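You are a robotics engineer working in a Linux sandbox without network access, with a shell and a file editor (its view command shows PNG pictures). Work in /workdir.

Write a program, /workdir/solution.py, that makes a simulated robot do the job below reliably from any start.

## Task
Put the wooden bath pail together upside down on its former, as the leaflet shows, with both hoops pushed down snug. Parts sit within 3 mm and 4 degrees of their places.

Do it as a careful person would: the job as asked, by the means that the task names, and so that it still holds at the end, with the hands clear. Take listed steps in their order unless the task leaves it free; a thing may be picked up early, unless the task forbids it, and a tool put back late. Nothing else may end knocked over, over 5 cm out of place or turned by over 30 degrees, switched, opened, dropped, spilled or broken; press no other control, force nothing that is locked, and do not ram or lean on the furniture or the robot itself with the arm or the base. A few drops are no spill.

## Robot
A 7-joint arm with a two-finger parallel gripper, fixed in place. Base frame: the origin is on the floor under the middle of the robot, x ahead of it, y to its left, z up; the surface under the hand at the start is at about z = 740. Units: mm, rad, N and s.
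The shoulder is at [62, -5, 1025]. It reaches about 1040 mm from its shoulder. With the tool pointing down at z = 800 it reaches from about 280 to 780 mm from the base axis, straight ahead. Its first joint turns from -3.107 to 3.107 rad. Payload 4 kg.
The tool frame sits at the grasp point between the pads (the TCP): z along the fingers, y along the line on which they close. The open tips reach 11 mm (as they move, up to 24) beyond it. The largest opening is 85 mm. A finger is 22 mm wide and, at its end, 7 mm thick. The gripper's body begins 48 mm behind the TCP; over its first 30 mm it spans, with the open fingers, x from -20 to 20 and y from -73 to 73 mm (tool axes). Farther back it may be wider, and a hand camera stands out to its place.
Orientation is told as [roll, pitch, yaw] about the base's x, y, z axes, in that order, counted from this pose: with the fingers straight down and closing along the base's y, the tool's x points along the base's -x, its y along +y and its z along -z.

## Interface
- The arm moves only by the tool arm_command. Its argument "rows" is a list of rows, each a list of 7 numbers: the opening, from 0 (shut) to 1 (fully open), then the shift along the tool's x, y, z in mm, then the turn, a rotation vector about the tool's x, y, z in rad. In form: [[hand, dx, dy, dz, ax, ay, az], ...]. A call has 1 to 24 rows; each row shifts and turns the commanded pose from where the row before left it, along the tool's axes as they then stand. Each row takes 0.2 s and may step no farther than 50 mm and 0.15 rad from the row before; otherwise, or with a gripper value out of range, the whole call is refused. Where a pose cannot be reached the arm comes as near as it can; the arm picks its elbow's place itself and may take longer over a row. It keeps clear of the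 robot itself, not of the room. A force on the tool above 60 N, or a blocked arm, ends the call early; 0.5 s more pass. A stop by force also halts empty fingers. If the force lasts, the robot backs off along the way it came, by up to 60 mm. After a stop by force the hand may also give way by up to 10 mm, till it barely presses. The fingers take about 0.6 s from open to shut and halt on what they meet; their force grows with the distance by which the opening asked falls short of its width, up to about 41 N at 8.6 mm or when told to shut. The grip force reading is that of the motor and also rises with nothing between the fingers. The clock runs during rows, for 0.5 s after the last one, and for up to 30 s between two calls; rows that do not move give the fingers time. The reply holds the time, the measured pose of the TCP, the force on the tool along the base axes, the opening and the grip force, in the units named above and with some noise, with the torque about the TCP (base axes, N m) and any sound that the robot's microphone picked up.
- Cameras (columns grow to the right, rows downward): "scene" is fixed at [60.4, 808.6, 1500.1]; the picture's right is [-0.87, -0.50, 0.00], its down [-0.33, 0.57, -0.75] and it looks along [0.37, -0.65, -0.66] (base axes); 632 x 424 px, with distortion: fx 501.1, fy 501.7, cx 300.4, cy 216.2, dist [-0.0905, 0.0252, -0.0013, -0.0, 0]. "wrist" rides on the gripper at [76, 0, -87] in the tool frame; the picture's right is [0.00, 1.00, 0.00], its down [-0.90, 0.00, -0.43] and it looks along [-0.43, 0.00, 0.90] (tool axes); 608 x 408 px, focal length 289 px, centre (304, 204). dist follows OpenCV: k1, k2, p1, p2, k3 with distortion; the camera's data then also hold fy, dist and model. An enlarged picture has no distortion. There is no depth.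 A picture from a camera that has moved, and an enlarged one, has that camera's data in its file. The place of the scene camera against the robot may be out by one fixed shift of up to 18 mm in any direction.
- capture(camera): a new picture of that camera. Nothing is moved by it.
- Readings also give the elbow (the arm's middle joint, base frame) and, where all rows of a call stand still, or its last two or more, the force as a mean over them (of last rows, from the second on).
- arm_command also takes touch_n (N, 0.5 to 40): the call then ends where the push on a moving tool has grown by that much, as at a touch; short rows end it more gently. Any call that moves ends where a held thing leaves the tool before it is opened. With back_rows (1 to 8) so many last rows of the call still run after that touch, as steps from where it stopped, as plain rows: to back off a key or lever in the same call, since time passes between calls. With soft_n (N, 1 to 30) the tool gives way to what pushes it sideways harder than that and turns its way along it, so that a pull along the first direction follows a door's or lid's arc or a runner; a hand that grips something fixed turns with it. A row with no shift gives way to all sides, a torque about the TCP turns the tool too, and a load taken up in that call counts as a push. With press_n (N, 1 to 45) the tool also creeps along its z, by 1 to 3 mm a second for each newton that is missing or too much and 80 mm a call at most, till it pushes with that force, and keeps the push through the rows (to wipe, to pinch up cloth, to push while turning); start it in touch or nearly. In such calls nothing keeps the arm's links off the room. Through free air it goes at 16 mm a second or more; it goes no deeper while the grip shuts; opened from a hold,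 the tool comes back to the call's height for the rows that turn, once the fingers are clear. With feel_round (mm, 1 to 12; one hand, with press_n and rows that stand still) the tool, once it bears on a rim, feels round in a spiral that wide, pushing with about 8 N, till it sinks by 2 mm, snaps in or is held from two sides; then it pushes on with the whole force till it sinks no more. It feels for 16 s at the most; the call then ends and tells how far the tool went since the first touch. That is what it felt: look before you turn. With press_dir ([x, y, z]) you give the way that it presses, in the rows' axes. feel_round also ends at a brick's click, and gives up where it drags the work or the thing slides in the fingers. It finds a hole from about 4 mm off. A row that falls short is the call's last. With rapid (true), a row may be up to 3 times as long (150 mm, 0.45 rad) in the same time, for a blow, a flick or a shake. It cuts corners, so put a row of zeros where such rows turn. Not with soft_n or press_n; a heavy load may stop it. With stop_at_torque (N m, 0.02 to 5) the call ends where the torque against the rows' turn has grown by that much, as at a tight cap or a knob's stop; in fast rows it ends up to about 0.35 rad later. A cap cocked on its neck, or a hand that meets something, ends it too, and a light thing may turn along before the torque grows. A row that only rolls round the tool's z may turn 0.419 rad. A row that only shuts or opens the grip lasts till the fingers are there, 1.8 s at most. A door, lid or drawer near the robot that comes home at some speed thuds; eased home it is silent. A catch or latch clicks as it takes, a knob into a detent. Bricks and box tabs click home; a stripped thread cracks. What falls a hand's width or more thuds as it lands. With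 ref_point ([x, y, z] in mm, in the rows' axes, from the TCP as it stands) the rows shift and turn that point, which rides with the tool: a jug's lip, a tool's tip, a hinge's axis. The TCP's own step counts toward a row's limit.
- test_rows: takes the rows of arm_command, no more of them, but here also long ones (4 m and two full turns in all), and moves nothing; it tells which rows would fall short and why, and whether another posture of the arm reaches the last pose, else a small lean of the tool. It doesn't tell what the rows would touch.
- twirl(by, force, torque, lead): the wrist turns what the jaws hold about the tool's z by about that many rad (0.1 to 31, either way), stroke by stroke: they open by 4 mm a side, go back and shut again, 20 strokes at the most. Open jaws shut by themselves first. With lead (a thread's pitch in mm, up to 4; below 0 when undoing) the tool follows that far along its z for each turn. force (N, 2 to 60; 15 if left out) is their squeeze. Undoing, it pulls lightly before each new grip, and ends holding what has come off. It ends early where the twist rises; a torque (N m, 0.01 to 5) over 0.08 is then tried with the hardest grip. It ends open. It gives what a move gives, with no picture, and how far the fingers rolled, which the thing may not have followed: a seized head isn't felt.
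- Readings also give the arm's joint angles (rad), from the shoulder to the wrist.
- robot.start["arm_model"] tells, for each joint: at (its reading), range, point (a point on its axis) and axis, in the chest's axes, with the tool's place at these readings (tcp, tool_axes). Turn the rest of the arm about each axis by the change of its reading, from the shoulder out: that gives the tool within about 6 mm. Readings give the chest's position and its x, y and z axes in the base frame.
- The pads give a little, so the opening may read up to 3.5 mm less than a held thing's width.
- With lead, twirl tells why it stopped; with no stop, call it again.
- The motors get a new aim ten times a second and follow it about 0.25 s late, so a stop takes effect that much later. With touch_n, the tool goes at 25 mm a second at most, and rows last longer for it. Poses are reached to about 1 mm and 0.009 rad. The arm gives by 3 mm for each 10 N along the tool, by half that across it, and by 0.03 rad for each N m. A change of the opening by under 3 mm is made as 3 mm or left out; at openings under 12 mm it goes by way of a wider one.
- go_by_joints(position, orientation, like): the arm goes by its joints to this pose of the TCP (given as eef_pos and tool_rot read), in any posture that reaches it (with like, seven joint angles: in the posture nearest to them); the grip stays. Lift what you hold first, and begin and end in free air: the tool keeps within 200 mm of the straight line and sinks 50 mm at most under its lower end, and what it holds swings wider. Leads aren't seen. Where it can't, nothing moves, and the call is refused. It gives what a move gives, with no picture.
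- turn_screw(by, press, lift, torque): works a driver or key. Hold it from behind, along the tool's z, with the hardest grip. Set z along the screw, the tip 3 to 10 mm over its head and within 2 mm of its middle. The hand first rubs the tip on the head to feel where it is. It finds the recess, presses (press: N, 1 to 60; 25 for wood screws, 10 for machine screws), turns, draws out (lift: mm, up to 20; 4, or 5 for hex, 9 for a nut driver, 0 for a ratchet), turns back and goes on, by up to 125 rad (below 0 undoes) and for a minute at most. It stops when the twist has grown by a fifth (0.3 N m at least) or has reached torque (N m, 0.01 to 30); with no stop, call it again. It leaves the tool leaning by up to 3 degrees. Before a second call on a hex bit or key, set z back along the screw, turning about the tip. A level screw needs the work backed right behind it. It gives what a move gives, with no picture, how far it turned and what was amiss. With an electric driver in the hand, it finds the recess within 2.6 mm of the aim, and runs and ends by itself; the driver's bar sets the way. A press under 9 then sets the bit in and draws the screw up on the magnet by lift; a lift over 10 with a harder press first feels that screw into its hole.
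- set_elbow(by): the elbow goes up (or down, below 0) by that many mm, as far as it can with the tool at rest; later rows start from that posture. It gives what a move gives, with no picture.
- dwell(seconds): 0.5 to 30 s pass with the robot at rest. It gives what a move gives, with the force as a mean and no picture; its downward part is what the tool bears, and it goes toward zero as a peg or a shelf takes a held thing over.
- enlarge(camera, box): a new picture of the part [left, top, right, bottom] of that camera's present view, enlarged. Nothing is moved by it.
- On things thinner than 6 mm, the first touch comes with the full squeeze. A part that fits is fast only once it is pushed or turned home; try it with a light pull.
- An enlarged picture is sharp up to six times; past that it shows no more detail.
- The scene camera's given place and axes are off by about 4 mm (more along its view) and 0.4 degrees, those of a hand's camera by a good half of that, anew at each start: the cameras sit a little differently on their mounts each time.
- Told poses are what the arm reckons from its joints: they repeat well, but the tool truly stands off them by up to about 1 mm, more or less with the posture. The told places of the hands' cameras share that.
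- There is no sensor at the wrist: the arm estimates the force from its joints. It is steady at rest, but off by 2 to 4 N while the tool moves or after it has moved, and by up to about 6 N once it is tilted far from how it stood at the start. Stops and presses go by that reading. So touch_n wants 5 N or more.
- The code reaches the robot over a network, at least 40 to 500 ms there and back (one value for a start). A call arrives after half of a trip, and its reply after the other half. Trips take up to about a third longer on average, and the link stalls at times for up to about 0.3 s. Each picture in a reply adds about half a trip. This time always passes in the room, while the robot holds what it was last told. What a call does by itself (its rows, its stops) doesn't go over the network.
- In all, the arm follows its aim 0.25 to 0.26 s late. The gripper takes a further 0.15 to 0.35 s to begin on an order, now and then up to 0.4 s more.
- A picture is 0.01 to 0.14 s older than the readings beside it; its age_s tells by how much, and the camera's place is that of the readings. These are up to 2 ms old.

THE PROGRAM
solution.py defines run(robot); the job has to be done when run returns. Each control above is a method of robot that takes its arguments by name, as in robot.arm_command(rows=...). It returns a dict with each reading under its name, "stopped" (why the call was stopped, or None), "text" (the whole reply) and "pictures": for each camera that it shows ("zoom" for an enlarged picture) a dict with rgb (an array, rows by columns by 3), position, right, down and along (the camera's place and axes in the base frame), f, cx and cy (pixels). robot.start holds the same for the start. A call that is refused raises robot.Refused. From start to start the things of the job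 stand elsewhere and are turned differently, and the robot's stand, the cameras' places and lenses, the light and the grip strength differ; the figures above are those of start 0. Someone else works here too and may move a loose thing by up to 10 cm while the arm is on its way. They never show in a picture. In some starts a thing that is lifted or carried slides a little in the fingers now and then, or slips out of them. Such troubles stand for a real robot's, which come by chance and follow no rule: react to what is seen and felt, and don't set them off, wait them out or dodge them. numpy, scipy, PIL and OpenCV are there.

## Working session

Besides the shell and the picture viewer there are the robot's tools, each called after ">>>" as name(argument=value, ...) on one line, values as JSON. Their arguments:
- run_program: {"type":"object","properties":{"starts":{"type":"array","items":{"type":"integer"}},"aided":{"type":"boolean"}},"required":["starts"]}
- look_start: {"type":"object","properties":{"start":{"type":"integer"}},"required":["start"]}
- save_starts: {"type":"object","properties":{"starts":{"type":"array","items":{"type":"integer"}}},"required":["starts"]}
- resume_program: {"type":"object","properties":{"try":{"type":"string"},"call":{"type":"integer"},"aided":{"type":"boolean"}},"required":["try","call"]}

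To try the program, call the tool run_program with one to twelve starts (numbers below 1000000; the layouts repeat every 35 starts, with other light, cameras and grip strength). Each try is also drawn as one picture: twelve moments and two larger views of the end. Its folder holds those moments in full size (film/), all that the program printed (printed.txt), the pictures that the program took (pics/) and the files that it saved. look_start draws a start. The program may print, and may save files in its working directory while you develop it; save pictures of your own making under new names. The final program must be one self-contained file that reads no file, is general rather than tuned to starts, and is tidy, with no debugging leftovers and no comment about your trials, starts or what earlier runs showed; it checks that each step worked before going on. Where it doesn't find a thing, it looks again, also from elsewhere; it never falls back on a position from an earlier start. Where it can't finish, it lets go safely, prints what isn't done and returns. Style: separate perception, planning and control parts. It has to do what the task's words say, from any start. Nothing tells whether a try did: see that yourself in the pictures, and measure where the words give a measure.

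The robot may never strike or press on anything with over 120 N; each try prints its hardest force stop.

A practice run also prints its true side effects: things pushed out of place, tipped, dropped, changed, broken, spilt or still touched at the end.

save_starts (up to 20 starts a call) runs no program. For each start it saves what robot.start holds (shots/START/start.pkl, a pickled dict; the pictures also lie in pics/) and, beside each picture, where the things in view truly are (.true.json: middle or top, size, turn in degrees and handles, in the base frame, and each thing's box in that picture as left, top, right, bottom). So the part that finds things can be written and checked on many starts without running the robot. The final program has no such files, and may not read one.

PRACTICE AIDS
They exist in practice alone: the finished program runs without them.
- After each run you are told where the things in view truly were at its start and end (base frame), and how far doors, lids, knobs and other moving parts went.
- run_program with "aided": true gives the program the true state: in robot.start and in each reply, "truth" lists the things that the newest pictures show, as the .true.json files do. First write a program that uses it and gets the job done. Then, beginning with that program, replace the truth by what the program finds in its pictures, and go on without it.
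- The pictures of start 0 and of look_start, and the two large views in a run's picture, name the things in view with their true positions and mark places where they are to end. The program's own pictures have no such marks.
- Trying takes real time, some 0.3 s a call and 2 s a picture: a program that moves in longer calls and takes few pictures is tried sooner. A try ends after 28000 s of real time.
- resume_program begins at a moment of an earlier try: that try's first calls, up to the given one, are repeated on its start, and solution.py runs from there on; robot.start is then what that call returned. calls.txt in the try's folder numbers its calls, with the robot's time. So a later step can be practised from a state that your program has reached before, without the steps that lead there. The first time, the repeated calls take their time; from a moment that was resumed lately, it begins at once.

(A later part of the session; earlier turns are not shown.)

>>> run_program(starts=[1017,1018,1023,1013,1016,1007,1009,1005,1031,1033,1034,1045])

```text
start 1017: the program ran to its end; ended at 1032 s after 577 calls; force stops 0; side effects: none; picture: runs/038_start1017/film.png
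truly, at the start (base frame, mm): pail former middle [469.0, 17.0, 789.0], turned -96.0 degrees; pail bottom middle [481.0, -232.0, 791.0], turned -87.0 degrees; pail stave middle [412.0, 444.0, 796.0], turned -176.0 degrees; pail stave middle [416.0, 381.0, 796.0], turned -176.0 degrees; pail stave middle [420.0, 318.0, 796.0], turned -176.0 degrees; pail stave middle [424.0, 255.0, 796.0], turned -176.0 degrees; pail stave middle [428.0, 193.0, 796.0], turned -176.0 degrees; pail stave middle [472.0, 448.0, 796.0], turned -176.0 degrees; pail stave middle [476.0, 385.0, 796.0], turned -176.0 degrees; pail stave middle [552.0, 416.0, 752.0], turned 31.0 degrees; pail stave middle [484.0, 259.0, 796.0], turned -176.0 degrees; pail stave middle [488.0, 196.0, 796.0], turned -176.0 degrees; thin copper hoop middle [624.0, 291.0, 752.0], turned -86.0 degrees; broad copper hoop middle [667.0, -328.0, 756.0], turned 142.0 degrees; stave rack middle [556.0, 327.0, 758.0], turned -86.0 degrees
truly, at the end (base frame, mm): pail former middle [469.0, 17.0, 789.0], turned -96.0 degrees; pail bottom middle [469.0, 17.0, 843.0], turned -68.0 degrees; pail stave middle [394.0, 42.0, 808.0], turned 161.0 degrees; pail stave middle [423.0, 81.0, 808.0], turned 125.0 degrees; pail stave middle [516.0, 80.0, 808.0], turned 53.0 degrees; pail stave middle [544.0, 40.0, 808.0], turned 18.0 degrees; pail stave middle [514.0, -47.0, 808.0], turned -55.0 degrees; pail stave middle [394.0, -6.0, 808.0], turned -162.0 degrees; pail stave middle [470.0, 95.0, 808.0], turned 89.0 degrees; pail stave middle [422.0, -46.0, 808.0], turned -127.0 degrees; pail stave middle [543.0, -8.0, 808.0], turned -19.0 degrees; pail stave middle [468.0, -62.0, 808.0], turned -90.0 degrees; thin copper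 hoop middle [469.0, 17.0, 781.0], turned -122.0 degrees; broad copper hoop middle [469.0, 17.0, 830.0], turned 162.0 degrees; hoop board middle [568.0, -273.0, 763.0], turned -87.0 degrees; stave rack middle [556.0, 327.0, 758.0], turned -86.0 degrees
The pail is together.
t 1032 calls 577 pics 166 cpu 77

start 1018: the program ran to its end; ended at 987 s after 559 calls; force stops 0; side effects: none; picture: runs/038_start1018/film.png
truly, at the start (base frame, mm): pail former middle [552.0, 113.0, 789.0], turned 82.0 degrees; pail bottom middle [472.0, -145.0, 791.0], turned -89.0 degrees; pail stave middle [419.0, 536.0, 796.0], turned 180.0 degrees; pail stave middle [419.0, 473.0, 796.0], turned 180.0 degrees; pail stave middle [419.0, 410.0, 796.0], turned 180.0 degrees; pail stave middle [419.0, 347.0, 796.0], turned 180.0 degrees; pail stave middle [419.0, 284.0, 796.0], turned 180.0 degrees; pail stave middle [561.0, 562.0, 752.0], turned -39.0 degrees; pail stave middle [479.0, 473.0, 796.0], turned 180.0 degrees; pail stave middle [556.0, 484.0, 758.0], turned -103.0 degrees; pail stave middle [479.0, 347.0, 796.0], turned 180.0 degrees; pail stave middle [479.0, 284.0, 796.0], turned 180.0 degrees; thin copper hoop middle [621.0, 370.0, 752.0], turned -90.0 degrees; broad copper hoop middle [657.0, -160.0, 756.0], turned 7.0 degrees
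truly, at the end (base frame, mm): pail former middle [552.0, 113.0, 789.0], turned 82.0 degrees; pail bottom middle [552.0, 113.0, 843.0], turned -79.0 degrees; pail stave middle [506.0, 177.0, 808.0], turned 126.0 degrees; pail stave middle [552.0, 192.0, 808.0], turned 89.0 degrees; pail stave middle [627.0, 137.0, 808.0], turned 18.0 degrees; pail stave middle [627.0, 88.0, 808.0], turned -19.0 degrees; pail stave middle [598.0, 49.0, 808.0], turned -54.0 degrees; pail stave middle [505.0, 50.0, 808.0], turned -127.0 degrees; pail stave middle [599.0, 176.0, 808.0], turned 54.0 degrees; pail stave middle [477.0, 89.0, 808.0], turned -162.0 degrees; pail stave middle [477.0, 138.0, 808.0], turned 161.0 degrees; pail stave middle [551.0, 34.0, 808.0], turned -91.0 degrees; thin copper hoop middle [552.0, 113.0, 782.0], turned -60.0 degrees; broad copper hoop middle [552.0, 113.0, 831.0], turned 47.0 degrees; hoop board middle [558.0, -189.0, 763.0], turned -89.0 degrees; stave rack middle [555.0, 410.0, 758.0], turned -90.0 degrees
The pail is together.
t 987 calls 559 pics 168 cpu 92

start 1023: the program ran to its end; ended at 1710 s after 703 calls; force stops 0; side effects: none; picture: runs/038_start1023/film.png
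truly, at the start (base frame, mm): pail former middle [535.0, 98.0, 789.0], turned -2.0 degrees; pail bottom middle [470.0, -120.0, 791.0], turned -90.0 degrees; pail stave middle [417.0, 539.0, 796.0], turned -177.0 degrees; pail stave middle [421.0, 476.0, 796.0], turned -177.0 degrees; pail stave middle [425.0, 413.0, 796.0], turned -177.0 degrees; pail stave middle [429.0, 350.0, 796.0], turned -177.0 degrees; pail stave middle [432.0, 288.0, 796.0], turned -177.0 degrees; pail stave middle [477.0, 543.0, 796.0], turned -177.0 degrees; pail stave middle [481.0, 480.0, 796.0], turned -177.0 degrees; pail stave middle [547.0, 521.0, 752.0], turned -11.0 degrees; pail stave middle [488.0, 354.0, 796.0], turned -177.0 degrees; pail stave middle [492.0, 291.0, 796.0], turned -177.0 degrees; thin copper hoop middle [629.0, 386.0, 752.0], turned -87.0 degrees; broad copper hoop middle [650.0, -257.0, 756.0], turned 119.0 degrees; stave rack middle [561.0, 421.0, 758.0], turned -87.0 degrees
truly, at the end (base frame, mm): pail former middle [535.0, 98.0, 789.0], turned -2.0 degrees; pail bottom middle [535.0, 99.0, 843.0], turned -70.0 degrees; pail stave middle [459.0, 75.0, 808.0], turned -162.0 degrees; pail stave middle [489.0, 163.0, 808.0], turned 125.0 degrees; pail stave middle [583.0, 161.0, 808.0], turned 52.0 degrees; pail stave middle [611.0, 121.0, 808.0], turned 18.0 degrees; pail stave middle [581.0, 34.0, 808.0], turned -55.0 degrees; pail stave middle [460.0, 124.0, 808.0], turned 161.0 degrees; pail stave middle [536.0, 177.0, 808.0], turned 89.0 degrees; pail stave middle [757.0, -31.0, 746.0], turned 76.0 degrees; pail stave middle [610.0, 73.0, 808.0], turned -20.0 degrees; pail stave middle [534.0, 19.0, 808.0], turned -91.0 degrees; thin copper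 hoop middle [629.0, 386.0, 752.0], turned -87.0 degrees; broad copper hoop middle [650.0, -257.0, 756.0], turned 119.0 degrees; hoop board middle [555.0, -165.0, 763.0], turned -90.0 degrees
Not done: the staves and what comes after.
t 1710 calls 703 pics 263 cpu 434

start 1013: the program ran to its end; ended at 1198 s after 657 calls; force stops 1, the hardest at 60 N; side effects: none; picture: runs/038_start1013/film.png
truly, at the start (base frame, mm): pail former middle [480.0, 3.0, 789.0], turned -95.0 degrees; pail bottom middle [408.0, -234.0, 791.0], turned -91.0 degrees; pail stave middle [383.0, 444.0, 796.0], turned -178.0 degrees; pail stave middle [385.0, 382.0, 796.0], turned -178.0 degrees; pail stave middle [387.0, 319.0, 796.0], turned -178.0 degrees; pail stave middle [389.0, 256.0, 796.0], turned -178.0 degrees; pail stave middle [587.0, 417.0, 752.0], turned 152.0 degrees; pail stave middle [512.0, 348.0, 761.0], turned 134.0 degrees; pail stave middle [517.0, 394.0, 766.0], turned 105.0 degrees; pail stave middle [447.0, 321.0, 796.0], turned -178.0 degrees; pail stave middle [449.0, 258.0, 796.0], turned -178.0 degrees; pail stave middle [451.0, 195.0, 796.0], turned -178.0 degrees; thin copper hoop middle [590.0, 285.0, 752.0], turned -88.0 degrees; broad copper hoop middle [628.0, -306.0, 756.0], turned -80.0 degrees; stave rack middle [523.0, 323.0, 758.0], turned -88.0 degrees
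truly, at the end (base frame, mm): pail former middle [480.0, 3.0, 789.0], turned -95.0 degrees; pail bottom middle [480.0, 3.0, 843.0], turned -81.0 degrees; pail stave middle [433.0, -60.0, 808.0], turned -126.0 degrees; pail stave middle [481.0, 82.0, 808.0], turned 89.0 degrees; pail stave middle [527.0, 66.0, 808.0], turned 53.0 degrees; pail stave middle [555.0, -22.0, 808.0], turned -19.0 degrees; pail stave middle [405.0, -21.0, 808.0], turned -163.0 degrees; pail stave middle [406.0, 28.0, 808.0], turned 161.0 degrees; pail stave middle [435.0, 67.0, 808.0], turned 125.0 degrees; pail stave middle [555.0, 26.0, 808.0], turned 17.0 degrees; pail stave middle [526.0, -61.0, 808.0], turned -55.0 degrees; pail stave middle [479.0, -76.0, 808.0], turned -91.0 degrees; thin copper hoop middle [480.0, 3.0, 782.0], turned -38.0 degrees; broad copper hoop middle [480.0, 3.0, 830.0], turned -59.0 degrees; hoop board middle [492.0, -280.0, 763.0], turned -91.0 degrees; bath pail leaflet middle [893.0, 46.0, 873.0], turned -100.0 degrees
The pail is together.
t 1198 calls 657 pics 191 cpu 121

start 1016: the program ran to its end; ended at 819 s after 431 calls; force stops 0; side effects: none; picture: runs/038_start1016/film.png
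truly, at the start (base frame, mm): pail former middle [509.0, 164.0, 789.0], turned -91.0 degrees; pail bottom middle [462.0, -75.0, 791.0], turned -98.0 degrees; pail stave middle [369.0, 586.0, 796.0], turned 180.0 degrees; pail stave middle [516.0, 563.0, 752.0], turned -178.0 degrees; pail stave middle [369.0, 460.0, 796.0], turned 180.0 degrees; pail stave middle [369.0, 397.0, 796.0], turned 180.0 degrees; pail stave middle [369.0, 334.0, 796.0], turned 180.0 degrees; pail stave middle [429.0, 586.0, 796.0], turned 180.0 degrees; pail stave middle [429.0, 523.0, 796.0], turned 180.0 degrees; pail stave middle [429.0, 460.0, 796.0], turned 180.0 degrees; pail stave middle [429.0, 397.0, 796.0], turned 180.0 degrees; pail stave middle [429.0, 334.0, 796.0], turned 180.0 degrees; thin copper hoop middle [571.0, 420.0, 752.0], turned -90.0 degrees; broad copper hoop middle [657.0, -215.0, 756.0], turned 27.0 degrees
truly, at the end (base frame, mm): pail former middle [509.0, 164.0, 789.0], turned -91.0 degrees; pail bottom middle [509.0, 163.0, 843.0], turned -96.0 degrees; pail stave middle [434.0, 139.0, 808.0], turned -162.0 degrees; pail stave middle [463.0, 100.0, 808.0], turned -126.0 degrees; pail stave middle [510.0, 242.0, 808.0], turned 89.0 degrees; pail stave middle [584.0, 187.0, 808.0], turned 17.0 degrees; pail stave middle [555.0, 100.0, 808.0], turned -54.0 degrees; pail stave middle [434.0, 188.0, 808.0], turned 162.0 degrees; pail stave middle [464.0, 228.0, 808.0], turned 125.0 degrees; pail stave middle [556.0, 227.0, 808.0], turned 53.0 degrees; pail stave middle [584.0, 139.0, 808.0], turned -18.0 degrees; pail stave middle [509.0, 85.0, 808.0], turned -90.0 degrees; thin copper hoop middle [509.0, 164.0, 783.0], turned -160.0 degrees; broad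 copper hoop middle [509.0, 164.0, 832.0], turned 136.0 degrees; hoop board middle [540.0, -132.0, 763.0], turned -98.0 degrees; stave rack middle [505.0, 460.0, 758.0], turned -90.0 degrees
The pail is together.
t 819 calls 431 pics 117 cpu 54

start 1007: the program ran to its end; ended at 899 s after 470 calls; force stops 0; side effects: none; picture: runs/038_start1007/film.png
truly, at the start (base frame, mm): pail former middle [671.0, -39.0, 789.0], turned -87.0 degrees; pail bottom middle [569.0, -288.0, 791.0], turned -88.0 degrees; pail stave middle [519.0, 386.0, 796.0], turned 180.0 degrees; pail stave middle [519.0, 323.0, 796.0], turned 180.0 degrees; pail stave middle [519.0, 260.0, 796.0], turned 180.0 degrees; pail stave middle [519.0, 197.0, 796.0], turned 180.0 degrees; pail stave middle [519.0, 134.0, 796.0], turned 180.0 degrees; pail stave middle [668.0, 310.0, 762.0], turned -168.0 degrees; pail stave middle [579.0, 323.0, 796.0], turned 180.0 degrees; pail stave middle [579.0, 260.0, 796.0], turned 180.0 degrees; pail stave middle [579.0, 197.0, 796.0], turned 180.0 degrees; pail stave middle [579.0, 134.0, 796.0], turned 180.0 degrees; thin copper hoop middle [765.0, 330.0, 752.0], turned -3.0 degrees; broad copper hoop middle [756.0, -386.0, 756.0], turned -169.0 degrees; hoop board middle [655.0, -330.0, 763.0], turned -88.0 degrees
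truly, at the end (base frame, mm): pail former middle [671.0, -39.0, 789.0], turned -87.0 degrees; pail bottom middle [671.0, -39.0, 843.0], turned -69.0 degrees; pail stave middle [596.0, -63.0, 808.0], turned -162.0 degrees; pail stave middle [597.0, -14.0, 808.0], turned 161.0 degrees; pail stave middle [672.0, 40.0, 808.0], turned 89.0 degrees; pail stave middle [746.0, -15.0, 808.0], turned 18.0 degrees; pail stave middle [717.0, -103.0, 808.0], turned -54.0 degrees; pail stave middle [625.0, -102.0, 808.0], turned -126.0 degrees; pail stave middle [626.0, 25.0, 808.0], turned 126.0 degrees; pail stave middle [718.0, 24.0, 808.0], turned 53.0 degrees; pail stave middle [746.0, -64.0, 808.0], turned -18.0 degrees; pail stave middle [671.0, -117.0, 808.0], turned -90.0 degrees; thin copper hoop middle [671.0, -39.0, 784.0], turned 21.0 degrees; broad copper hoop middle [671.0, -39.0, 830.0], turned -150.0 degrees; hoop board middle [655.0, -330.0, 763.0], turned -88.0 degrees; stave rack middle [655.0, 260.0, 758.0], turned -90.0 degrees
The pail is together.
t 899 calls 470 pics 134 cpu 55

start 1009: the program ran to its end; ended at 1401 s after 640 calls; force stops 0; side effects: none; picture: runs/038_start1009/film.png
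truly, at the start (base frame, mm): pail former middle [570.0, 165.0, 789.0], turned -90.0 degrees; pail bottom middle [457.0, -103.0, 791.0], turned -94.0 degrees; pail stave middle [524.0, 613.0, 752.0], turned -79.0 degrees; pail stave middle [405.0, 535.0, 796.0], turned -179.0 degrees; pail stave middle [406.0, 472.0, 796.0], turned -179.0 degrees; pail stave middle [611.0, 410.0, 762.0], turned 35.0 degrees; pail stave middle [408.0, 346.0, 796.0], turned -179.0 degrees; pail stave middle [464.0, 599.0, 796.0], turned -179.0 degrees; pail stave middle [527.0, 525.0, 757.0], turned 62.0 degrees; pail stave middle [466.0, 473.0, 796.0], turned -179.0 degrees; pail stave middle [467.0, 410.0, 796.0], turned -179.0 degrees; pail stave middle [513.0, 345.0, 752.0], turned 85.0 degrees; thin copper hoop middle [676.0, 439.0, 752.0], turned 90.0 degrees; broad copper hoop middle [681.0, -131.0, 756.0], turned 97.0 degrees; hoop board middle [539.0, -153.0, 763.0], turned -94.0 degrees
truly, at the end (base frame, mm): pail former middle [570.0, 165.0, 789.0], turned -90.0 degrees; pail bottom middle [570.0, 165.0, 843.0], turned -83.0 degrees; pail stave middle [495.0, 140.0, 808.0], turned -162.0 degrees; pail stave middle [617.0, 228.0, 808.0], turned 54.0 degrees; pail stave middle [645.0, 189.0, 808.0], turned 18.0 degrees; pail stave middle [524.0, 229.0, 808.0], turned 126.0 degrees; pail stave middle [570.0, 86.0, 808.0], turned -90.0 degrees; pail stave middle [570.0, 244.0, 809.0], turned 90.0 degrees; pail stave middle [495.0, 189.0, 808.0], turned 162.0 degrees; pail stave middle [645.0, 141.0, 808.0], turned -18.0 degrees; pail stave middle [617.0, 101.0, 808.0], turned -54.0 degrees; pail stave middle [524.0, 101.0, 808.0], turned -126.0 degrees; thin copper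 hoop middle [570.0, 165.0, 784.0], turned 90.0 degrees; broad copper hoop middle [570.0, 165.0, 832.0], turned 127.0 degrees; hoop board middle [539.0, -153.0, 763.0], turned -94.0 degrees; bath pail leaflet middle [918.0, 208.0, 873.0], turned -82.0 degrees
The pail is together.
t 1401 calls 640 pics 185 cpu 142

start 1005: the program ran to its end; ended at 880 s after 457 calls; force stops 0; side effects: none; picture: runs/038_start1005/film.png
truly, at the start (base frame, mm): pail former middle [573.0, 57.0, 789.0], turned -90.0 degrees; pail bottom middle [512.0, -176.0, 791.0], turned -106.0 degrees; pail stave middle [439.0, 514.0, 790.0], turned 8.0 degrees; pail stave middle [434.0, 426.0, 796.0], turned -178.0 degrees; pail stave middle [436.0, 363.0, 796.0], turned -178.0 degrees; pail stave middle [438.0, 300.0, 796.0], turned -178.0 degrees; pail stave middle [440.0, 237.0, 796.0], turned -178.0 degrees; pail stave middle [567.0, 513.0, 752.0], turned -98.0 degrees; pail stave middle [494.0, 428.0, 796.0], turned -178.0 degrees; pail stave middle [496.0, 365.0, 796.0], turned -178.0 degrees; pail stave middle [498.0, 302.0, 796.0], turned -178.0 degrees; pail stave middle [500.0, 239.0, 796.0], turned -178.0 degrees; thin copper hoop middle [674.0, 316.0, 752.0], turned 23.0 degrees; broad copper hoop middle [655.0, -225.0, 756.0], turned 96.0 degrees; stave rack middle [572.0, 367.0, 758.0], turned -88.0 degrees
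truly, at the end (base frame, mm): pail former middle [573.0, 57.0, 789.0], turned -90.0 degrees; pail bottom middle [572.0, 57.0, 843.0], turned -96.0 degrees; pail stave middle [497.0, 34.0, 808.0], turned -163.0 degrees; pail stave middle [498.0, 83.0, 808.0], turned 161.0 degrees; pail stave middle [574.0, 136.0, 808.0], turned 89.0 degrees; pail stave middle [648.0, 80.0, 808.0], turned 17.0 degrees; pail stave middle [618.0, -7.0, 808.0], turned -55.0 degrees; pail stave middle [526.0, -6.0, 808.0], turned -127.0 degrees; pail stave middle [528.0, 122.0, 808.0], turned 125.0 degrees; pail stave middle [620.0, 120.0, 808.0], turned 53.0 degrees; pail stave middle [647.0, 32.0, 808.0], turned -19.0 degrees; pail stave middle [572.0, -22.0, 808.0], turned -90.0 degrees; thin copper hoop middle [573.0, 57.0, 784.0], turned -47.0 degrees; broad copper hoop middle [573.0, 57.0, 831.0], turned 117.0 degrees; stave rack middle [572.0, 367.0, 758.0], turned -88.0 degrees; bath pail leaflet middle [941.0, 101.0, 873.0], turned -81.0 degrees
The pail is together.
t 880 calls 457 pics 131 cpu 83

start 1031: the program ran to its end; ended at 888 s after 489 calls; force stops 0; side effects: none; picture: runs/038_start1031/film.png
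truly, at the start (base frame, mm): pail former middle [670.0, 15.0, 789.0], turned -84.0 degrees; pail bottom middle [568.0, -220.0, 791.0], turned -95.0 degrees; pail stave middle [510.0, 435.0, 796.0], turned 180.0 degrees; pail stave middle [509.0, 372.0, 796.0], turned 180.0 degrees; pail stave middle [659.0, 469.0, 749.0], turned 128.0 degrees; pail stave middle [508.0, 246.0, 796.0], turned 180.0 degrees; pail stave middle [508.0, 183.0, 796.0], turned 180.0 degrees; pail stave middle [570.0, 435.0, 796.0], turned 180.0 degrees; pail stave middle [569.0, 372.0, 796.0], turned 180.0 degrees; pail stave middle [569.0, 309.0, 796.0], turned 180.0 degrees; pail stave middle [568.0, 246.0, 796.0], turned 180.0 degrees; pail stave middle [568.0, 183.0, 796.0], turned 180.0 degrees; thin copper hoop middle [732.0, 354.0, 752.0], turned 89.0 degrees; broad copper hoop middle [750.0, -357.0, 756.0], turned -13.0 degrees
truly, at the end (base frame, mm): pail former middle [670.0, 15.0, 789.0], turned -84.0 degrees; pail bottom middle [670.0, 15.0, 843.0], turned -75.0 degrees; pail stave middle [595.0, -9.0, 808.0], turned -162.0 degrees; pail stave middle [623.0, 78.0, 808.0], turned 126.0 degrees; pail stave middle [623.0, -49.0, 808.0], turned -126.0 degrees; pail stave middle [744.0, 39.0, 808.0], turned 18.0 degrees; pail stave middle [716.0, -49.0, 808.0], turned -54.0 degrees; pail stave middle [595.0, 39.0, 808.0], turned 162.0 degrees; pail stave middle [669.0, 94.0, 808.0], turned 90.0 degrees; pail stave middle [716.0, 79.0, 808.0], turned 54.0 degrees; pail stave middle [744.0, -9.0, 808.0], turned -18.0 degrees; pail stave middle [670.0, -64.0, 808.0], turned -90.0 degrees; thin copper hoop middle [670.0, 15.0, 780.0], turned 19.0 degrees; broad copper hoop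 middle [670.0, 15.0, 832.0], turned -42.0 degrees; stave rack middle [645.0, 308.0, 758.0], turned -90.0 degrees; bath pail leaflet middle [983.0, 10.0, 873.0], turned -93.0 degrees
The pail is together.
t 888 calls 489 pics 146 cpu 80

start 1033: the program ran to its end; ended at 865 s after 461 calls; force stops 0; side effects: none; picture: runs/038_start1033/film.png
truly, at the start (base frame, mm): pail former middle [524.0, 19.0, 789.0], turned 172.0 degrees; pail bottom middle [526.0, -215.0, 791.0], turned -91.0 degrees; pail stave middle [469.0, 436.0, 796.0], turned -180.0 degrees; pail stave middle [469.0, 373.0, 796.0], turned -180.0 degrees; pail stave middle [469.0, 310.0, 796.0], turned -180.0 degrees; pail stave middle [469.0, 247.0, 796.0], turned -180.0 degrees; pail stave middle [620.0, 477.0, 751.0], turned -84.0 degrees; pail stave middle [529.0, 436.0, 796.0], turned -180.0 degrees; pail stave middle [529.0, 373.0, 796.0], turned -180.0 degrees; pail stave middle [529.0, 310.0, 796.0], turned -180.0 degrees; pail stave middle [529.0, 247.0, 796.0], turned -180.0 degrees; pail stave middle [529.0, 184.0, 796.0], turned -180.0 degrees; thin copper hoop middle [678.0, 306.0, 752.0], turned 20.0 degrees; broad copper hoop middle [719.0, -230.0, 756.0], turned -105.0 degrees; hoop board middle [610.0, -261.0, 763.0], turned -91.0 degrees; stave rack middle [605.0, 310.0, 758.0], turned -90.0 degrees
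truly, at the end (base frame, mm): pail former middle [524.0, 19.0, 789.0], turned 172.0 degrees; pail bottom middle [524.0, 19.0, 843.0], turned -82.0 degrees; pail stave middle [449.0, -4.0, 808.0], turned -163.0 degrees; pail stave middle [479.0, 84.0, 808.0], turned 125.0 degrees; pail stave middle [571.0, 82.0, 808.0], turned 53.0 degrees; pail stave middle [599.0, -6.0, 808.0], turned -18.0 degrees; pail stave middle [478.0, -45.0, 808.0], turned -126.0 degrees; pail stave middle [450.0, 45.0, 808.0], turned 161.0 degrees; pail stave middle [525.0, 98.0, 808.0], turned 89.0 degrees; pail stave middle [599.0, 43.0, 808.0], turned 17.0 degrees; pail stave middle [570.0, -45.0, 808.0], turned -55.0 degrees; pail stave middle [524.0, -60.0, 808.0], turned -90.0 degrees; thin copper hoop middle [524.0, 19.0, 784.0], turned 70.0 degrees; broad copper hoop middle [524.0, 19.0, 831.0], turned -4.0 degrees; stave rack middle [605.0, 310.0, 758.0], turned -90.0 degrees; hoop board middle [610.0, -261.0, 763.0], turned -91.0 degrees
The pail is together.
t 865 calls 461 pics 129 cpu 68

start 1034: the program ran to its end; ended at 1010 s after 461 calls; force stops 0; side effects: none; picture: runs/038_start1034/film.png
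truly, at the start (base frame, mm): pail former middle [669.0, 52.0, 789.0], turned -92.0 degrees; pail bottom middle [578.0, -190.0, 791.0], turned -84.0 degrees; pail stave middle [509.0, 487.0, 796.0], turned -176.0 degrees; pail stave middle [513.0, 424.0, 796.0], turned -176.0 degrees; pail stave middle [639.0, 455.0, 752.0], turned 124.0 degrees; pail stave middle [521.0, 298.0, 796.0], turned -176.0 degrees; pail stave middle [525.0, 235.0, 796.0], turned -176.0 degrees; pail stave middle [568.0, 491.0, 796.0], turned -176.0 degrees; pail stave middle [573.0, 428.0, 796.0], turned -176.0 degrees; pail stave middle [577.0, 365.0, 796.0], turned -176.0 degrees; pail stave middle [581.0, 302.0, 796.0], turned -176.0 degrees; pail stave middle [585.0, 239.0, 796.0], turned -176.0 degrees; thin copper hoop middle [787.0, 404.0, 752.0], turned 1.0 degrees; broad copper hoop middle [722.0, -202.0, 756.0], turned 25.0 degrees
truly, at the end (base frame, mm): pail former middle [669.0, 52.0, 789.0], turned -92.0 degrees; pail bottom middle [669.0, 52.0, 843.0], turned -63.0 degrees; pail stave middle [594.0, 28.0, 808.0], turned -162.0 degrees; pail stave middle [624.0, 116.0, 808.0], turned 126.0 degrees; pail stave middle [623.0, -12.0, 808.0], turned -126.0 degrees; pail stave middle [744.0, 76.0, 808.0], turned 18.0 degrees; pail stave middle [716.0, -12.0, 808.0], turned -54.0 degrees; pail stave middle [595.0, 77.0, 808.0], turned 161.0 degrees; pail stave middle [670.0, 131.0, 808.0], turned 90.0 degrees; pail stave middle [716.0, 116.0, 808.0], turned 53.0 degrees; pail stave middle [744.0, 27.0, 808.0], turned -18.0 degrees; pail stave middle [669.0, -27.0, 808.0], turned -90.0 degrees; thin copper hoop middle [669.0, 52.0, 784.0], turned 29.0 degrees; broad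 copper hoop middle [669.0, 52.0, 831.0], turned 45.0 degrees; hoop board middle [667.0, -226.0, 763.0], turned -84.0 degrees; stave rack middle [653.0, 370.0, 758.0], turned -86.0 degrees
The pail is together.
t 1009 calls 461 pics 136 cpu 66

start 1045: the program ran to its end; ended at 867 s after 473 calls; force stops 0; side effects: none; picture: runs/038_start1045/film.png
truly, at the start (base frame, mm): pail former middle [670.0, -53.0, 789.0], turned -92.0 degrees; pail bottom middle [616.0, -322.0, 791.0], turned -88.0 degrees; pail stave middle [520.0, 403.0, 796.0], turned 177.0 degrees; pail stave middle [517.0, 340.0, 796.0], turned 177.0 degrees; pail stave middle [514.0, 277.0, 796.0], turned 177.0 degrees; pail stave middle [511.0, 214.0, 796.0], turned 177.0 degrees; pail stave middle [509.0, 151.0, 796.0], turned 177.0 degrees; pail stave middle [580.0, 400.0, 796.0], turned 177.0 degrees; pail stave middle [577.0, 337.0, 796.0], turned 177.0 degrees; pail stave middle [653.0, 386.0, 752.0], turned 33.0 degrees; pail stave middle [571.0, 212.0, 796.0], turned 177.0 degrees; pail stave middle [569.0, 149.0, 796.0], turned 177.0 degrees; thin copper hoop middle [714.0, 228.0, 752.0], turned -93.0 degrees; broad copper hoop middle [745.0, -341.0, 756.0], turned -63.0 degrees
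truly, at the end (base frame, mm): pail former middle [670.0, -53.0, 789.0], turned -92.0 degrees; pail bottom middle [670.0, -53.0, 843.0], turned -58.0 degrees; pail stave middle [595.0, -77.0, 808.0], turned -162.0 degrees; pail stave middle [624.0, 10.0, 808.0], turned 126.0 degrees; pail stave middle [717.0, 10.0, 808.0], turned 54.0 degrees; pail stave middle [745.0, -29.0, 808.0], turned 18.0 degrees; pail stave middle [716.0, -117.0, 809.0], turned -54.0 degrees; pail stave middle [595.0, -29.0, 808.0], turned 162.0 degrees; pail stave middle [670.0, 25.0, 808.0], turned 90.0 degrees; pail stave middle [624.0, -117.0, 808.0], turned -126.0 degrees; pail stave middle [745.0, -78.0, 809.0], turned -19.0 degrees; pail stave middle [670.0, -132.0, 808.0], turned -90.0 degrees; thin copper hoop middle [670.0, -53.0, 783.0], turned -164.0 degrees; broad copper hoop middle [670.0, -53.0, 831.0], turned -12.0 degrees; stave rack middle [651.0, 271.0, 758.0], turned -93.0 degrees; hoop board middle [702.0, -364.0, 763.0], turned -88.0 degrees
The pail is together.
t 867 calls 473 pics 135 cpu 59
```

View /workdir/runs/038_start1023/film.png

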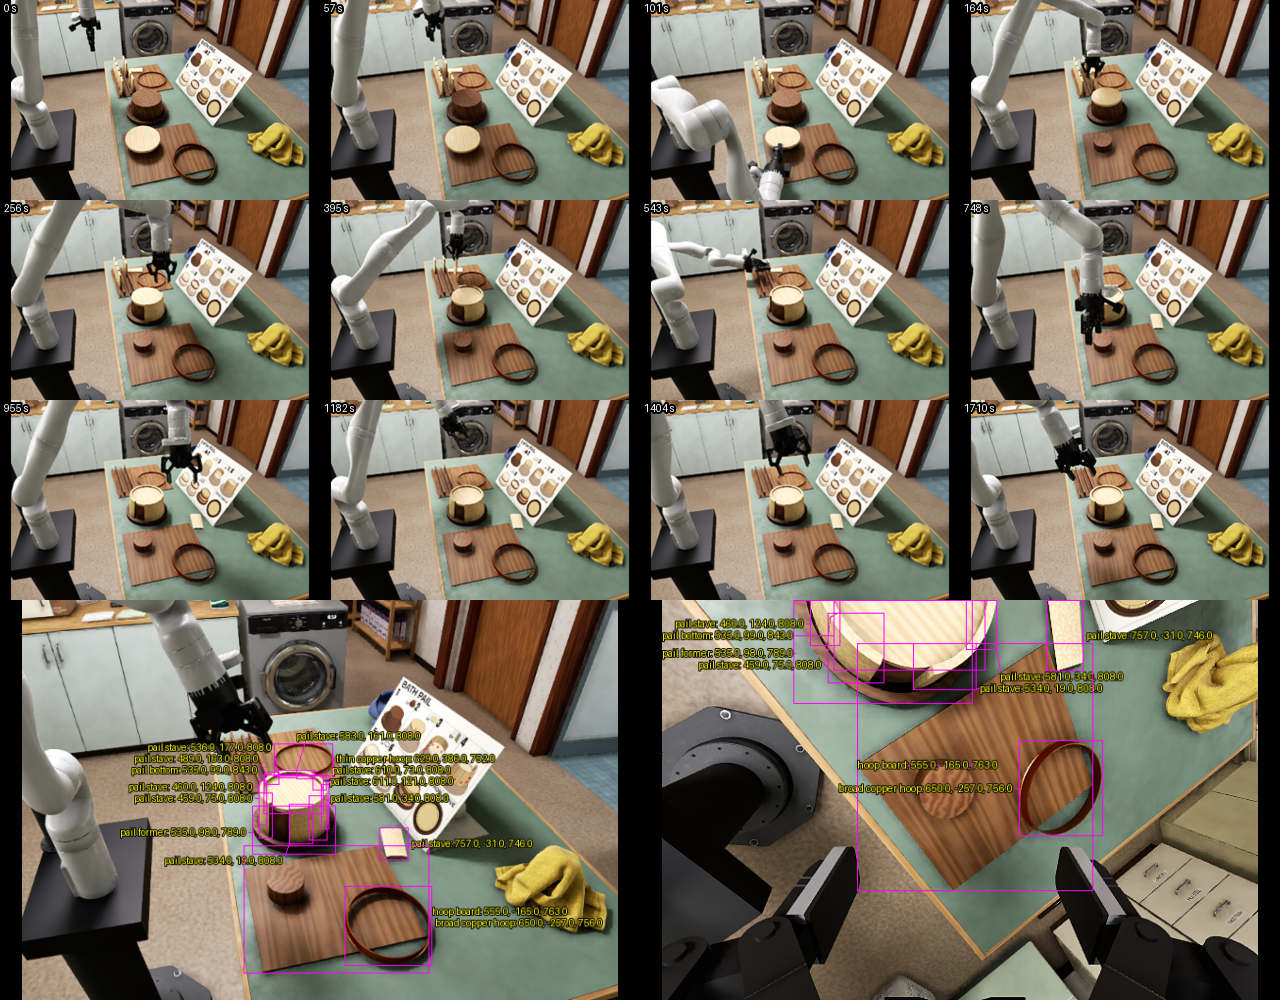

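```bash
cd /workdir; cat dev/tr.sh; ls runs/038_start1023 | head; cat src/h_job.py
```

```text
#!/bin/bash
# tr.sh run t0 t1 [width] : compact trace
awk -v a=$2 -v b=$3 '$1>=a && $1<=b' /workdir/runs/$1/trace.txt | grep -v "set_elbow\|  former d" | sed -E 's/ +/ /g; s/\[ /[/g; s/ \]/]/g; s/\. / /g; s/\.\]/]/g; s/ cpu[0-9]+//; s/stave\[/[/' | cut -c1-${4:-125}
calls.txt
film
film.png
pics
printed.txt
solution.py
trace.txt
views.pkl


# =============================================================================================
# The job: keeping track of the things
# =============================================================================================

TABLE_MIDDLE, TABLE_HALF = np.array([580.0, 80.0]), np.array([280.0, 560.0])    # where things are sought


def need(plan, what):
    if plan is None:
        raise Setback(f"there is no way to {what}")
    return plan


class Watch:
    """Takes pictures, and keeps the world up to date with what they show."""

    def __init__(self, hand, world):
        self.hand, self.world = hand, world
        self.overviews = 0
        self.searches = 0       # for staves, one after another
        self.unfound = 0        # how many staves the last search left missing
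        self.fresh = []         # the staves that have just been seen from close by
        self.doubts = []        # places where staves may no longer be as believed
        self.surprised = False  # whether something was not where it was believed to be, since the boards were checked

    missing = property(lambda self: STAVES - len(self.world.all(STAVE)))

    def doubt(self, place):
        self.doubts = [other for other in self.doubts if np.hypot(*(other - place)[:2]) > 60] + [place]

    def overview(self):
        """Views of the whole table, from other places each time."""
        aside = 70 * heading(2.4 * self.overviews) * (self.overviews > 0)
        self.overviews += 1
        spots = sorted([(560, 320, 750), (560, -170, 750)], key=lambda spot: abs(spot[1] - self.hand.arm.pose.p[1]))
        return [view for spot in spots for view in self.hand.look(spot + aside, 330, 480, 2, deg(16))]

    def survey(self):
        """Finds the former, the boards, the bottom and the hoops anywhere on the table."""
        world, views = self.world, self.overview()
        former = find_former(views, TABLE_MIDDLE, TABLE_HALF)
        if former.support > 0.2:
            close = self.hand.look(former.pose.apply(60 * Z), 112, 290, 5)
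            former = fit(former, close + views, ON_TOP_ROUND, (9, *FAR, 0.7), calibrate=True)
        found = [former]
        for shape in (RACK, TRAY):
            found.append(find_board(shape, views, TABLE_MIDDLE, TABLE_HALF, found))
        for thing, sure in zip(found, (SURE_FORMER, SURE_BOARD, SURE_BOARD)):
            if thing.support < sure:
                self.hand.camera.error = Pose()
                raise Setback(f"the {thing.shape.name} is not found")
        world.things = found
        self.hand.camera.board_hue = hue_of(world.all(RACK, TRAY), views)
        self.seek_rounds(views)

    def seek_rounds(self, views):
        """Finds those of the bottom and the hoops that are not on the former, from views of the whole table."""
        world = self.world
        placed = [thing.shape for thing in world.things if world.radius(thing) < 60]
        shapes = [shape for shape in (BOTTOM, *HOOP_SEATS) if shape not in placed]
        for shape, thing in [(shape, self.seek_round(shape, views, TABLE_MIDDLE, TABLE_HALF)) for shape in shapes]:
            if thing is None or thing.support < SURE_ROUND:
                self.locate(shape)

    def check_boards(self):
        """Notes it if the former or a board has been moved; what was on a board is then sought anew."""
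        self.surprised = False
        world, views = self.world, self.overview()
        self.check_former(views)
        boards = world.all(RACK, TRAY)
        for board in boards:
            others = [thing for thing in world.all(FORMER, RACK, TRAY) if thing is not board]
            seen = world.put(find_board_again(board, views, others, far=True))
            if board.shape is TRAY and (pedestal := world.one(PEDESTAL)):
                pedestal.pose = pedestal.pose.shifted(seen.pose.p - board.pose.p)
        if any(world.one(board.shape).pose.gap(board.pose)[0] > 4 for board in boards):
            world.forget(*world.loose())
            self.seek_rounds(views)

    def check_former(self, views):
        """Notes where the former stands, and seeks it if the views do not show it where it was."""
        world, former = self.world, self.world.one(FORMER)
        whole = len(world.seated()) == STAVES
        guess = Thing(PAIL if whole else FORMER, former.pose)
        others = world.but(former, *(world.all(STAVE) if whole else ()))
        seen = fit(guess, views, (1.5, 1.5, *ON_TOP_ROUND[2:]), FAR[2:], others)
        if seen.support < SURE_FORMER or seen.pose.gap(former.pose)[0] > 3:
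            views = self.hand.look(former.pose.apply(40 * Z), 210, 380, 3)
            seen = best_of([fit(guess, views, ON_TOP_ROUND, FAR, others), find_former(views, former.pose.p[:2], 130)])
            if seen.support < SURE_FORMER:
                raise Setback("the former is not found")
        shift = world.off_centre(seen)
        world.shift_former(shift)
        if np.linalg.norm(shift) > 3 and world.in_groove() and not world.hooped():
            self.doubt(seen.pose.p)
            raise Setback("the former has been moved with staves on it")

    def seek_round(self, shape, views, middle, half):
        """Notes the bottom or a hoop if the views show it."""
        world = self.world
        world.forget(world.one(shape))
        thing = find_round(shape, views, middle, half, world.things)
        return world.put(thing) if thing.support > 0.3 else None

    def inspect(self, shape):
        """The bottom or a hoop, seen from close by where it was believed to be or near there; or None."""
        world = self.world
        for _ in range(2):
            thing = world.one(shape)
            if thing:
                views = self.hand.look(thing.pose.p + 10 * Z, 115, 290, 3)
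                seen = fit_round(thing, views, world.but(thing))
                if seen.support > SURE_ROUND:
                    return world.put(seen)
                self.surprised = True
                self.seek_round(shape, views, thing.pose.p[:2], 110)
        world.forget(world.one(shape))
        return None

    def areas(self):
        """Yields views of the whole table, then of its parts from closer by, with their middle and half size."""
        yield self.overview(), TABLE_MIDDLE, TABLE_HALF
        for thing in self.world.all(FORMER, RACK, TRAY):
            yield self.hand.look(thing.pose.p, 230, 400, 3, deg(24)), thing.pose.p[:2], 200

    def locate(self, shape):
        """The bottom or a hoop, seen from close by; it is sought farther off if it is not where it was."""
        areas = self.areas()
        while not (thing := self.inspect(shape)):
            self.seek_round(shape, *need(next(areas, None), f"find the {shape.name}"))
        return thing

    def gauge(self, *shapes):
        """Measures from the side how these hoops sit on the pail."""
        world = self.world
        views = self.hand.look(world.on_former(0, 0, 50).p, 100, 270, 3, deg(50), (0.85, 1))
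        self.check_former(views)
        for shape in shapes:
            hoop = find_on_pail(shape, views, world.one(FORMER))
            if hoop.support < SURE_ROUND:
                self.locate(shape)
                raise Setback(f"the {shape.name} is not round the staves")
            world.put(hoop)
        return views

    def review(self, middle, radius, count=3, guesses=()):
        """Checks the staves about a place against new views, and looks for those that are missing."""
        world = self.world
        views = self.hand.look((*middle[:2], 775), radius + 50, 230 + radius, count, deg(24))

        def near(thing, more=0):
            return np.linalg.norm((thing.pose.p - middle)[:2]) < radius + more

        rack = world.one(RACK)
        if near(rack, 160):
            world.put(find_board_again(rack, views, world.but(rack)))
        for stave in filter(near, world.all(STAVE)):
            world.forget(stave)
            seen = find_again(stave, views, world.things)
            if seen:
                world.put(seen)
            else:
                self.surprised = True
        if self.missing and near(world.one(FORMER), STAVE_RADIUS):
            guesses = [*guesses, *filter(near, guess_on_former(views, world))]
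        if self.missing:
            world.things += find_staves(views, middle[:2], radius, self.missing, world.obstacles(), guesses)
        world.align()
        self.fresh = list(filter(near, world.all(STAVE))) if radius < 100 else []

    def search_staves(self):
        """Looks for missing staves: on the rack, then all over the table, then at its parts from closer by."""
        world, rack = self.world, self.world.one(RACK)
        self.searches += 1
        if self.missing > 2:
            racked = [Thing(STAVE, rack.pose @ place) for place in RACK_PLACES]
            self.review(rack.pose.apply((-20, -50, 0)), 200, 4, racked)
        if self.missing:
            views, others = self.overview(), world.obstacles()
            for guess in find_staves(views, TABLE_MIDDLE, TABLE_HALF, self.missing, others, (), LIKELY_STAVE):
                if self.missing:
                    self.review(guess.pose.p, 65, 3, [guess])
        spots = [TABLE_MIDDLE + TABLE_HALF * [x, y] for x in (-0.5, 0.3) for y in (-0.4, 0, 0.4, 0.8)]
        spots.sort(key=lambda spot: np.linalg.norm(spot - rack.pose.p[:2]))
        for spot in [world.one(FORMER).pose.p[:2], *spots]:
            if self.missing:
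                self.review(np.r_[spot, TABLE_Z], 150, 4)
        self.unfound = self.missing

    def confirm(self, thing):
        """From the hand's place over the thing: by how much it lies off where it was believed to be."""
        view = self.hand.picture(thing.pose.apply(thing.shape.skin))
        slack = (2, 2, 0.3, 0.02, 0.02, 0.04) if thing.shape is STAVE else (1, 1, 0.2, 0.003, 0.003, 1e-5)
        seen = fit(thing, [view], slack, FAR[2:], self.world.but(thing))
        distance, turn = seen.pose.gap(thing.pose)
        if seen.support < 0.35 or distance > 3.5 or turn > deg(5):
            raise Setback(f"the {thing.shape.name} is not where it was")
        return seen.pose @ thing.pose.inv()

    def check_load(self, over_former):
        """Sees how the held thing sits in the fingers, and where the former is if the hand is over that."""
        hand, held = self.hand, self.hand.held
        view = hand.picture(held.pose.apply(held.shape.skin))
        seen = find_in_hand(held, view, self.world.things)
        if seen.support < SURE_HELD[held.shape]:
            raise Setback(f"the {held.shape.name} is not seen in the fingers")
        hand.load.thing = seen.at(view.tool.inv() @ seen.pose)
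        if over_former:
            view = hand.picture(self.world.one(FORMER).pose.apply(FORMER.skin))
            view.load = [seen]
            self.check_former([view])

    def check_seat(self, stave):
        """From the hand's place over a stave that was just put in the groove, and from a step to the side:
        whether it stands at its place."""
        world, hand = self.world, self.hand
        views = [hand.picture(stave.pose.apply(STAVE.skin))]
        aside = hand.arm.aim.shifted(75 * stave.pose.x)
        if not hand.planner.reachable([Way([aside, aside])]):
            aside = hand.arm.aim.shifted(-60 * stave.pose.x)
        hand.move((FAST, aside), (FAST, aside))
        views.append(hand.picture(stave.pose.apply(STAVE.skin)))
        others = world.but(stave)
        stave = world.put(judged(fit(stave, views, (3, 3, 3, 0.06, 0.06, 0.06), FAR[2:], others), views, others), stave)
        return stave.support > 0.6 and stave in world.seated().values()


# =============================================================================================
# The job: its steps and their order
# =============================================================================================

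MOST_STEPS, MOST_SETBACKS, MOST_SEARCHES = 160, 30, 3


class Job:
    """Does the next step that is still open, as long as there is one."""

    def __init__(self, robot):
        self.world = World()
        self.hand = Hand(robot, self.world)
        self.arm, self.planner, self.watch = self.hand.arm, self.hand.planner, Watch(self.hand, self.world)
        self.ring_seen = False      # whether all the staves have been looked over on the former
        self.pushes = dict.fromkeys(HOOP_SEATS, 0)

    def pick(self, thing, grip):
        self.arm.opening = grip.opening
        self.hand.travel(grip.way)
        self.hand.take(thing, grip, self.watch.confirm(thing))

    def carry(self, plan, early=3.5):
        """Brings the load along the way that plan gives for its pose in the tool, after a look at it from
        the way's first pose."""
        hand, load = self.hand, self.hand.load
        purpose = f"set the {load.thing.shape.name} down"
        for _ in range(3):
            hand.travel(need(plan(load.thing.pose), purpose))
            self.watch.check_load(self.world.radius(hand.held) < BESIDE_FORMER)
            way = need(plan(load.thing.pose), purpose)
            if way.poses[0].gap(self.arm.aim)[0] < 25:
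                break
        hand.travel(way)
        hand.descend(way, early)
        return way

    def take_round(self, shape):
        world, thing = self.world, self.watch.locate(shape)
        if self.watch.surprised or (self.on_top(thing) if shape is BOTTOM else world.round_staves(thing)):
            return
        if shape is BOTTOM and not world.one(PEDESTAL):
            world.put(Thing(PEDESTAL, Pose(thing.pose.p)))
        grips = bottom_grips(world, thing) if shape is BOTTOM else hoop_grips(thing)
        grip = next(self.planner.free_grips(grips, world.obstacles(thing)), None)
        self.pick(thing, need(grip, f"take the {shape.name}"))

    # The bottom

    def on_top(self, bottom):
        return abs(self.world.height(bottom) - FORMER_TOP) < 4 and self.world.radius(bottom) < 70

    def lay_bottom(self):
        world, hand = self.world, self.hand
        way = self.carry(lambda held: self.planner.first_free(
            bottom_ways(world, held), hand_points(22), world.obstacles(), 0.3))
        world.put(hand.held)
        hand.release(22, self.arm.aim.shifted(-35 * way.goal.z))
        self.watch.locate(BOTTOM)

    def centre_bottom(self):
        world, hand = self.world, self.hand
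        bottom = world.one(BOTTOM)
        way = need(self.planner.first_free(centring_ways(world, bottom), hand_points(40), world.obstacles(bottom), 1.0),
                   "centre the bottom")
        self.arm.opening = 40
        hand.travel(way)
        self.watch.confirm(bottom)
        hand.descend(way)
        back = way.goal.towards(way.poses[1], 0.6)
        hand.move((SLOW, back), (STEADY, hand.raised(back)))
        world.put(bottom.at(bottom.pose.shifted(-world.off_centre(bottom))))
        self.watch.locate(BOTTOM)

    # The staves

    def move_stave(self):
        """Picks up the handiest stave, or drags one that cannot be gripped where it lies."""
        choice = self.planner.next_stave()
        if choice is None:
            self.world.forget(*self.world.loose())
        stave, plan = need(choice, "take a stave")
        if stave.pose.z[2] < 0.995 and stave not in self.watch.fresh:
            self.watch.review(stave.pose.p, 65)
            return
        self.watch.fresh, self.watch.searches, self.ring_seen = [], 0, False
        if isinstance(plan, Grip):
            self.pick(stave, plan)
        else:
            self.drag(stave, plan)

    def drag(self, stave, way):
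        arm, hand = self.arm, self.hand
        _, near, touch, end = way.poses
        self.planner.drags.append((stave.pose.p, end.p - touch.p))
        arm.opening = 12
        hand.travel(way)
        self.watch.confirm(stave)
        hand.move((STEADY, near))
        hand.ease_to(touch.shifted(-1.5 * Z))
        arm.move((SLOW, arm.aim.shifted(end.p - touch.p)), press_n=8, press_dir=(-Z @ touch.R).tolist())
        arm.aim = arm.pose
        hand.move((STEADY, hand.raised(arm.aim)))
        self.world.put(stave.at(stave.pose.shifted(end.p - touch.p)), stave)
        self.watch.review(end.p, 85)

    def set_stave_down(self):
        world, hand, load = self.world, self.hand, self.hand.load
        way = self.carry(lambda held: self.planner.setting_down(held, load.grip.opening, not self.watch.doubts), 8)
        placed = hand.held
        if world.radius(placed) > 90:
            if placed.pose.z[2] < 0.9:
                self.planner.mishaps.append(load.grip.way.goal)
            world.put(placed)
            hand.release(load.grip.opening, way.goal.shifted(-45 * way.goal.z))
            self.watch.review(placed.pose.p, 50)
            return
        if self.arm.pose.p[2] > way.goal.p[2] + 2.2:
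            self.watch.check_load(False)
            placed = hand.held
            if world.height(placed) > 52:
                raise Setback("the stave has not gone down into the groove")
        placed = world.put(placed.at(placed.pose.shifted(Z * (50 - world.height(placed)))))
        hand.release(15, way.goal.shifted(-24 * way.goal.z))
        self.arm.opening = 45
        hand.move((STEADY, way.goal.shifted(75 * Z)), (STEADY, way.goal.shifted(75 * Z)))
        if not self.watch.check_seat(placed):
            self.planner.mishaps.append(way.goal)
            self.watch.review(placed.pose.p, 65)

    def search_staves(self):
        self.watch.search_staves()
        if self.watch.missing and not self.world.loose():
            raise Setback("a stave is not found")

    def look_ring_over(self):
        self.watch.review(self.world.one(FORMER).pose.p, 100, 4)
        self.ring_seen = True

    # The hoops

    def lay_hoop(self):
        world, hand, shape = self.world, self.hand, self.hand.load.thing.shape
        self.carry(lambda held: self.planner.first_free(
            hoop_ways(world, held), hand_points(14), world.obstacles(*world.all(STAVE)), 0.3))
        world.put(Thing(shape, world.on_former(0, 0, HOOP_SEATS[shape])))
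        hand.release(14, self.arm.aim.shifted(20 * Z))
        self.pushes[shape] = 0

    def push_hoop(self, shape):
        """Pushes the hoop down at three places, the highest first; harder each time that it is needed."""
        world, hand = self.world, self.hand
        if not self.pushes[shape]:
            self.watch.gauge(shape)
        hoop = world.one(shape)
        self.pushes[shape] += 1
        top = min(world.height(hoop), HOOP_SEATS[shape]) + shape.bounds[1][2] - self.pushes[shape]
        others = world.obstacles(hoop, *world.all(STAVE))
        self.arm.opening = 0
        for angle in bearing(hoop.pose.z) + deg([180, 60, 300]):
            way = need(self.planner.first_free(pushing_ways(world, hoop, angle, top), hand_points(0), others, 0.3),
                       f"push the {shape.name} down")
            hand.travel(way)
            hand.descend(Way(way.poses[:-1]))
            hand.ease_to(way.goal, min(8 + 6 * self.pushes[shape], 30))
            hand.move((2 * SLOW, way.poses[1]), (STEADY, way.poses[0]))
        self.watch.gauge(*(shape for shape, pushes in self.pushes.items() if pushes))
        if not self.snug(shape):
            raise Setback(f"the {shape.name} is not down yet")

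    def snug(self, shape):
        hoop = self.world.one(shape)
        return (self.pushes[shape] and self.world.height(hoop) < HOOP_SEATS[shape] + 1.5
                and angle_between(hoop.pose.z, Z) < deg(2))

    # Deciding

    def next_step(self):
        """What is still to do, and the action that goes towards it if there is one; None once the pail is done."""
        world, watch, load = self.world, self.watch, self.hand.load
        if not world.things:
            return "finding the parts", watch.survey
        if load and load.setbacks > 2:
            return f"the {load.thing.shape.name}", self.put_back
        if load:
            shape = load.thing.shape
            return f"the {shape.name}", {BOTTOM: self.lay_bottom, STAVE: self.set_stave_down}.get(shape, self.lay_hoop)
        if watch.surprised:
            return "finding the parts", watch.check_boards
        if watch.doubts:
            return "the staves", lambda: watch.review(watch.doubts.pop(), 130)
        watch.unfound = min(watch.unfound, watch.missing)
        if watch.missing > watch.unfound or watch.missing and not world.loose():
            return "the staves", self.search_staves if watch.searches < MOST_SEARCHES else None
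        bottom = world.one(BOTTOM)
        if bottom is None or not self.on_top(bottom):
            return "the bottom", lambda: self.take_round(BOTTOM)
        if world.radius(bottom) > 1.2 and not world.seated():
            return "the bottom", self.centre_bottom
        if world.loose():
            return "the staves", self.move_stave
        if not self.ring_seen:
            return "the staves", self.look_ring_over
        for shape in HOOP_SEATS:
            hoop = world.one(shape)
            if hoop is None or not world.round_staves(hoop):
                return f"the {shape.name}", lambda: self.take_round(shape)
            if not self.snug(shape):
                return f"the {shape.name}", lambda: self.push_hoop(shape)
        return None

    def put_back(self):
        self.watch.doubt(self.hand.load.origin.p)
        self.hand.put_back()

    def recover(self):
        """Backs off to free air after a setback, and notes that things may have moved about there."""
        arm, hand = self.arm, self.hand
        self.planner.mishaps.append(hand.goal)
        if hand.load:
            hand.load.setbacks += 1
        if self.world.things and not self.ring_seen and (not hand.load or hand.load.thing.shape is STAVE):
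            self.watch.doubt(arm.aim.p)
        self.watch.surprised = bool(self.world.things)
        self.ring_seen = self.ring_seen and (self.world.hooped() or bool(hand.load))
        back = arm.aim if hand.load else arm.aim.shifted(-20 * arm.aim.z)
        arm.move((2 * SLOW, back), (STEADY, hand.raised(back)))
        arm.untwist()

    def run(self):
        setbacks = 0
        self.arm.untwist()
        for _ in range(MOST_STEPS):
            step = self.next_step()
            if step is None or step[1] is None or setbacks == MOST_SETBACKS:
                break
            try:
                step[1]()
            except Setback as setback:
                print(f"Setback with {step[0]}: {setback}")
                setbacks += 1
                self.recover()
        if self.hand.load:
            with suppress(Setback):
                self.hand.put_back()
        self.arm.move((STEADY, self.hand.raised(self.arm.aim).shifted(40 * Z)))
        print("The pail is together." if step is None else f"Not done: {step[0]} and what comes after.")


def run(robot):
    Job(robot).run()
```

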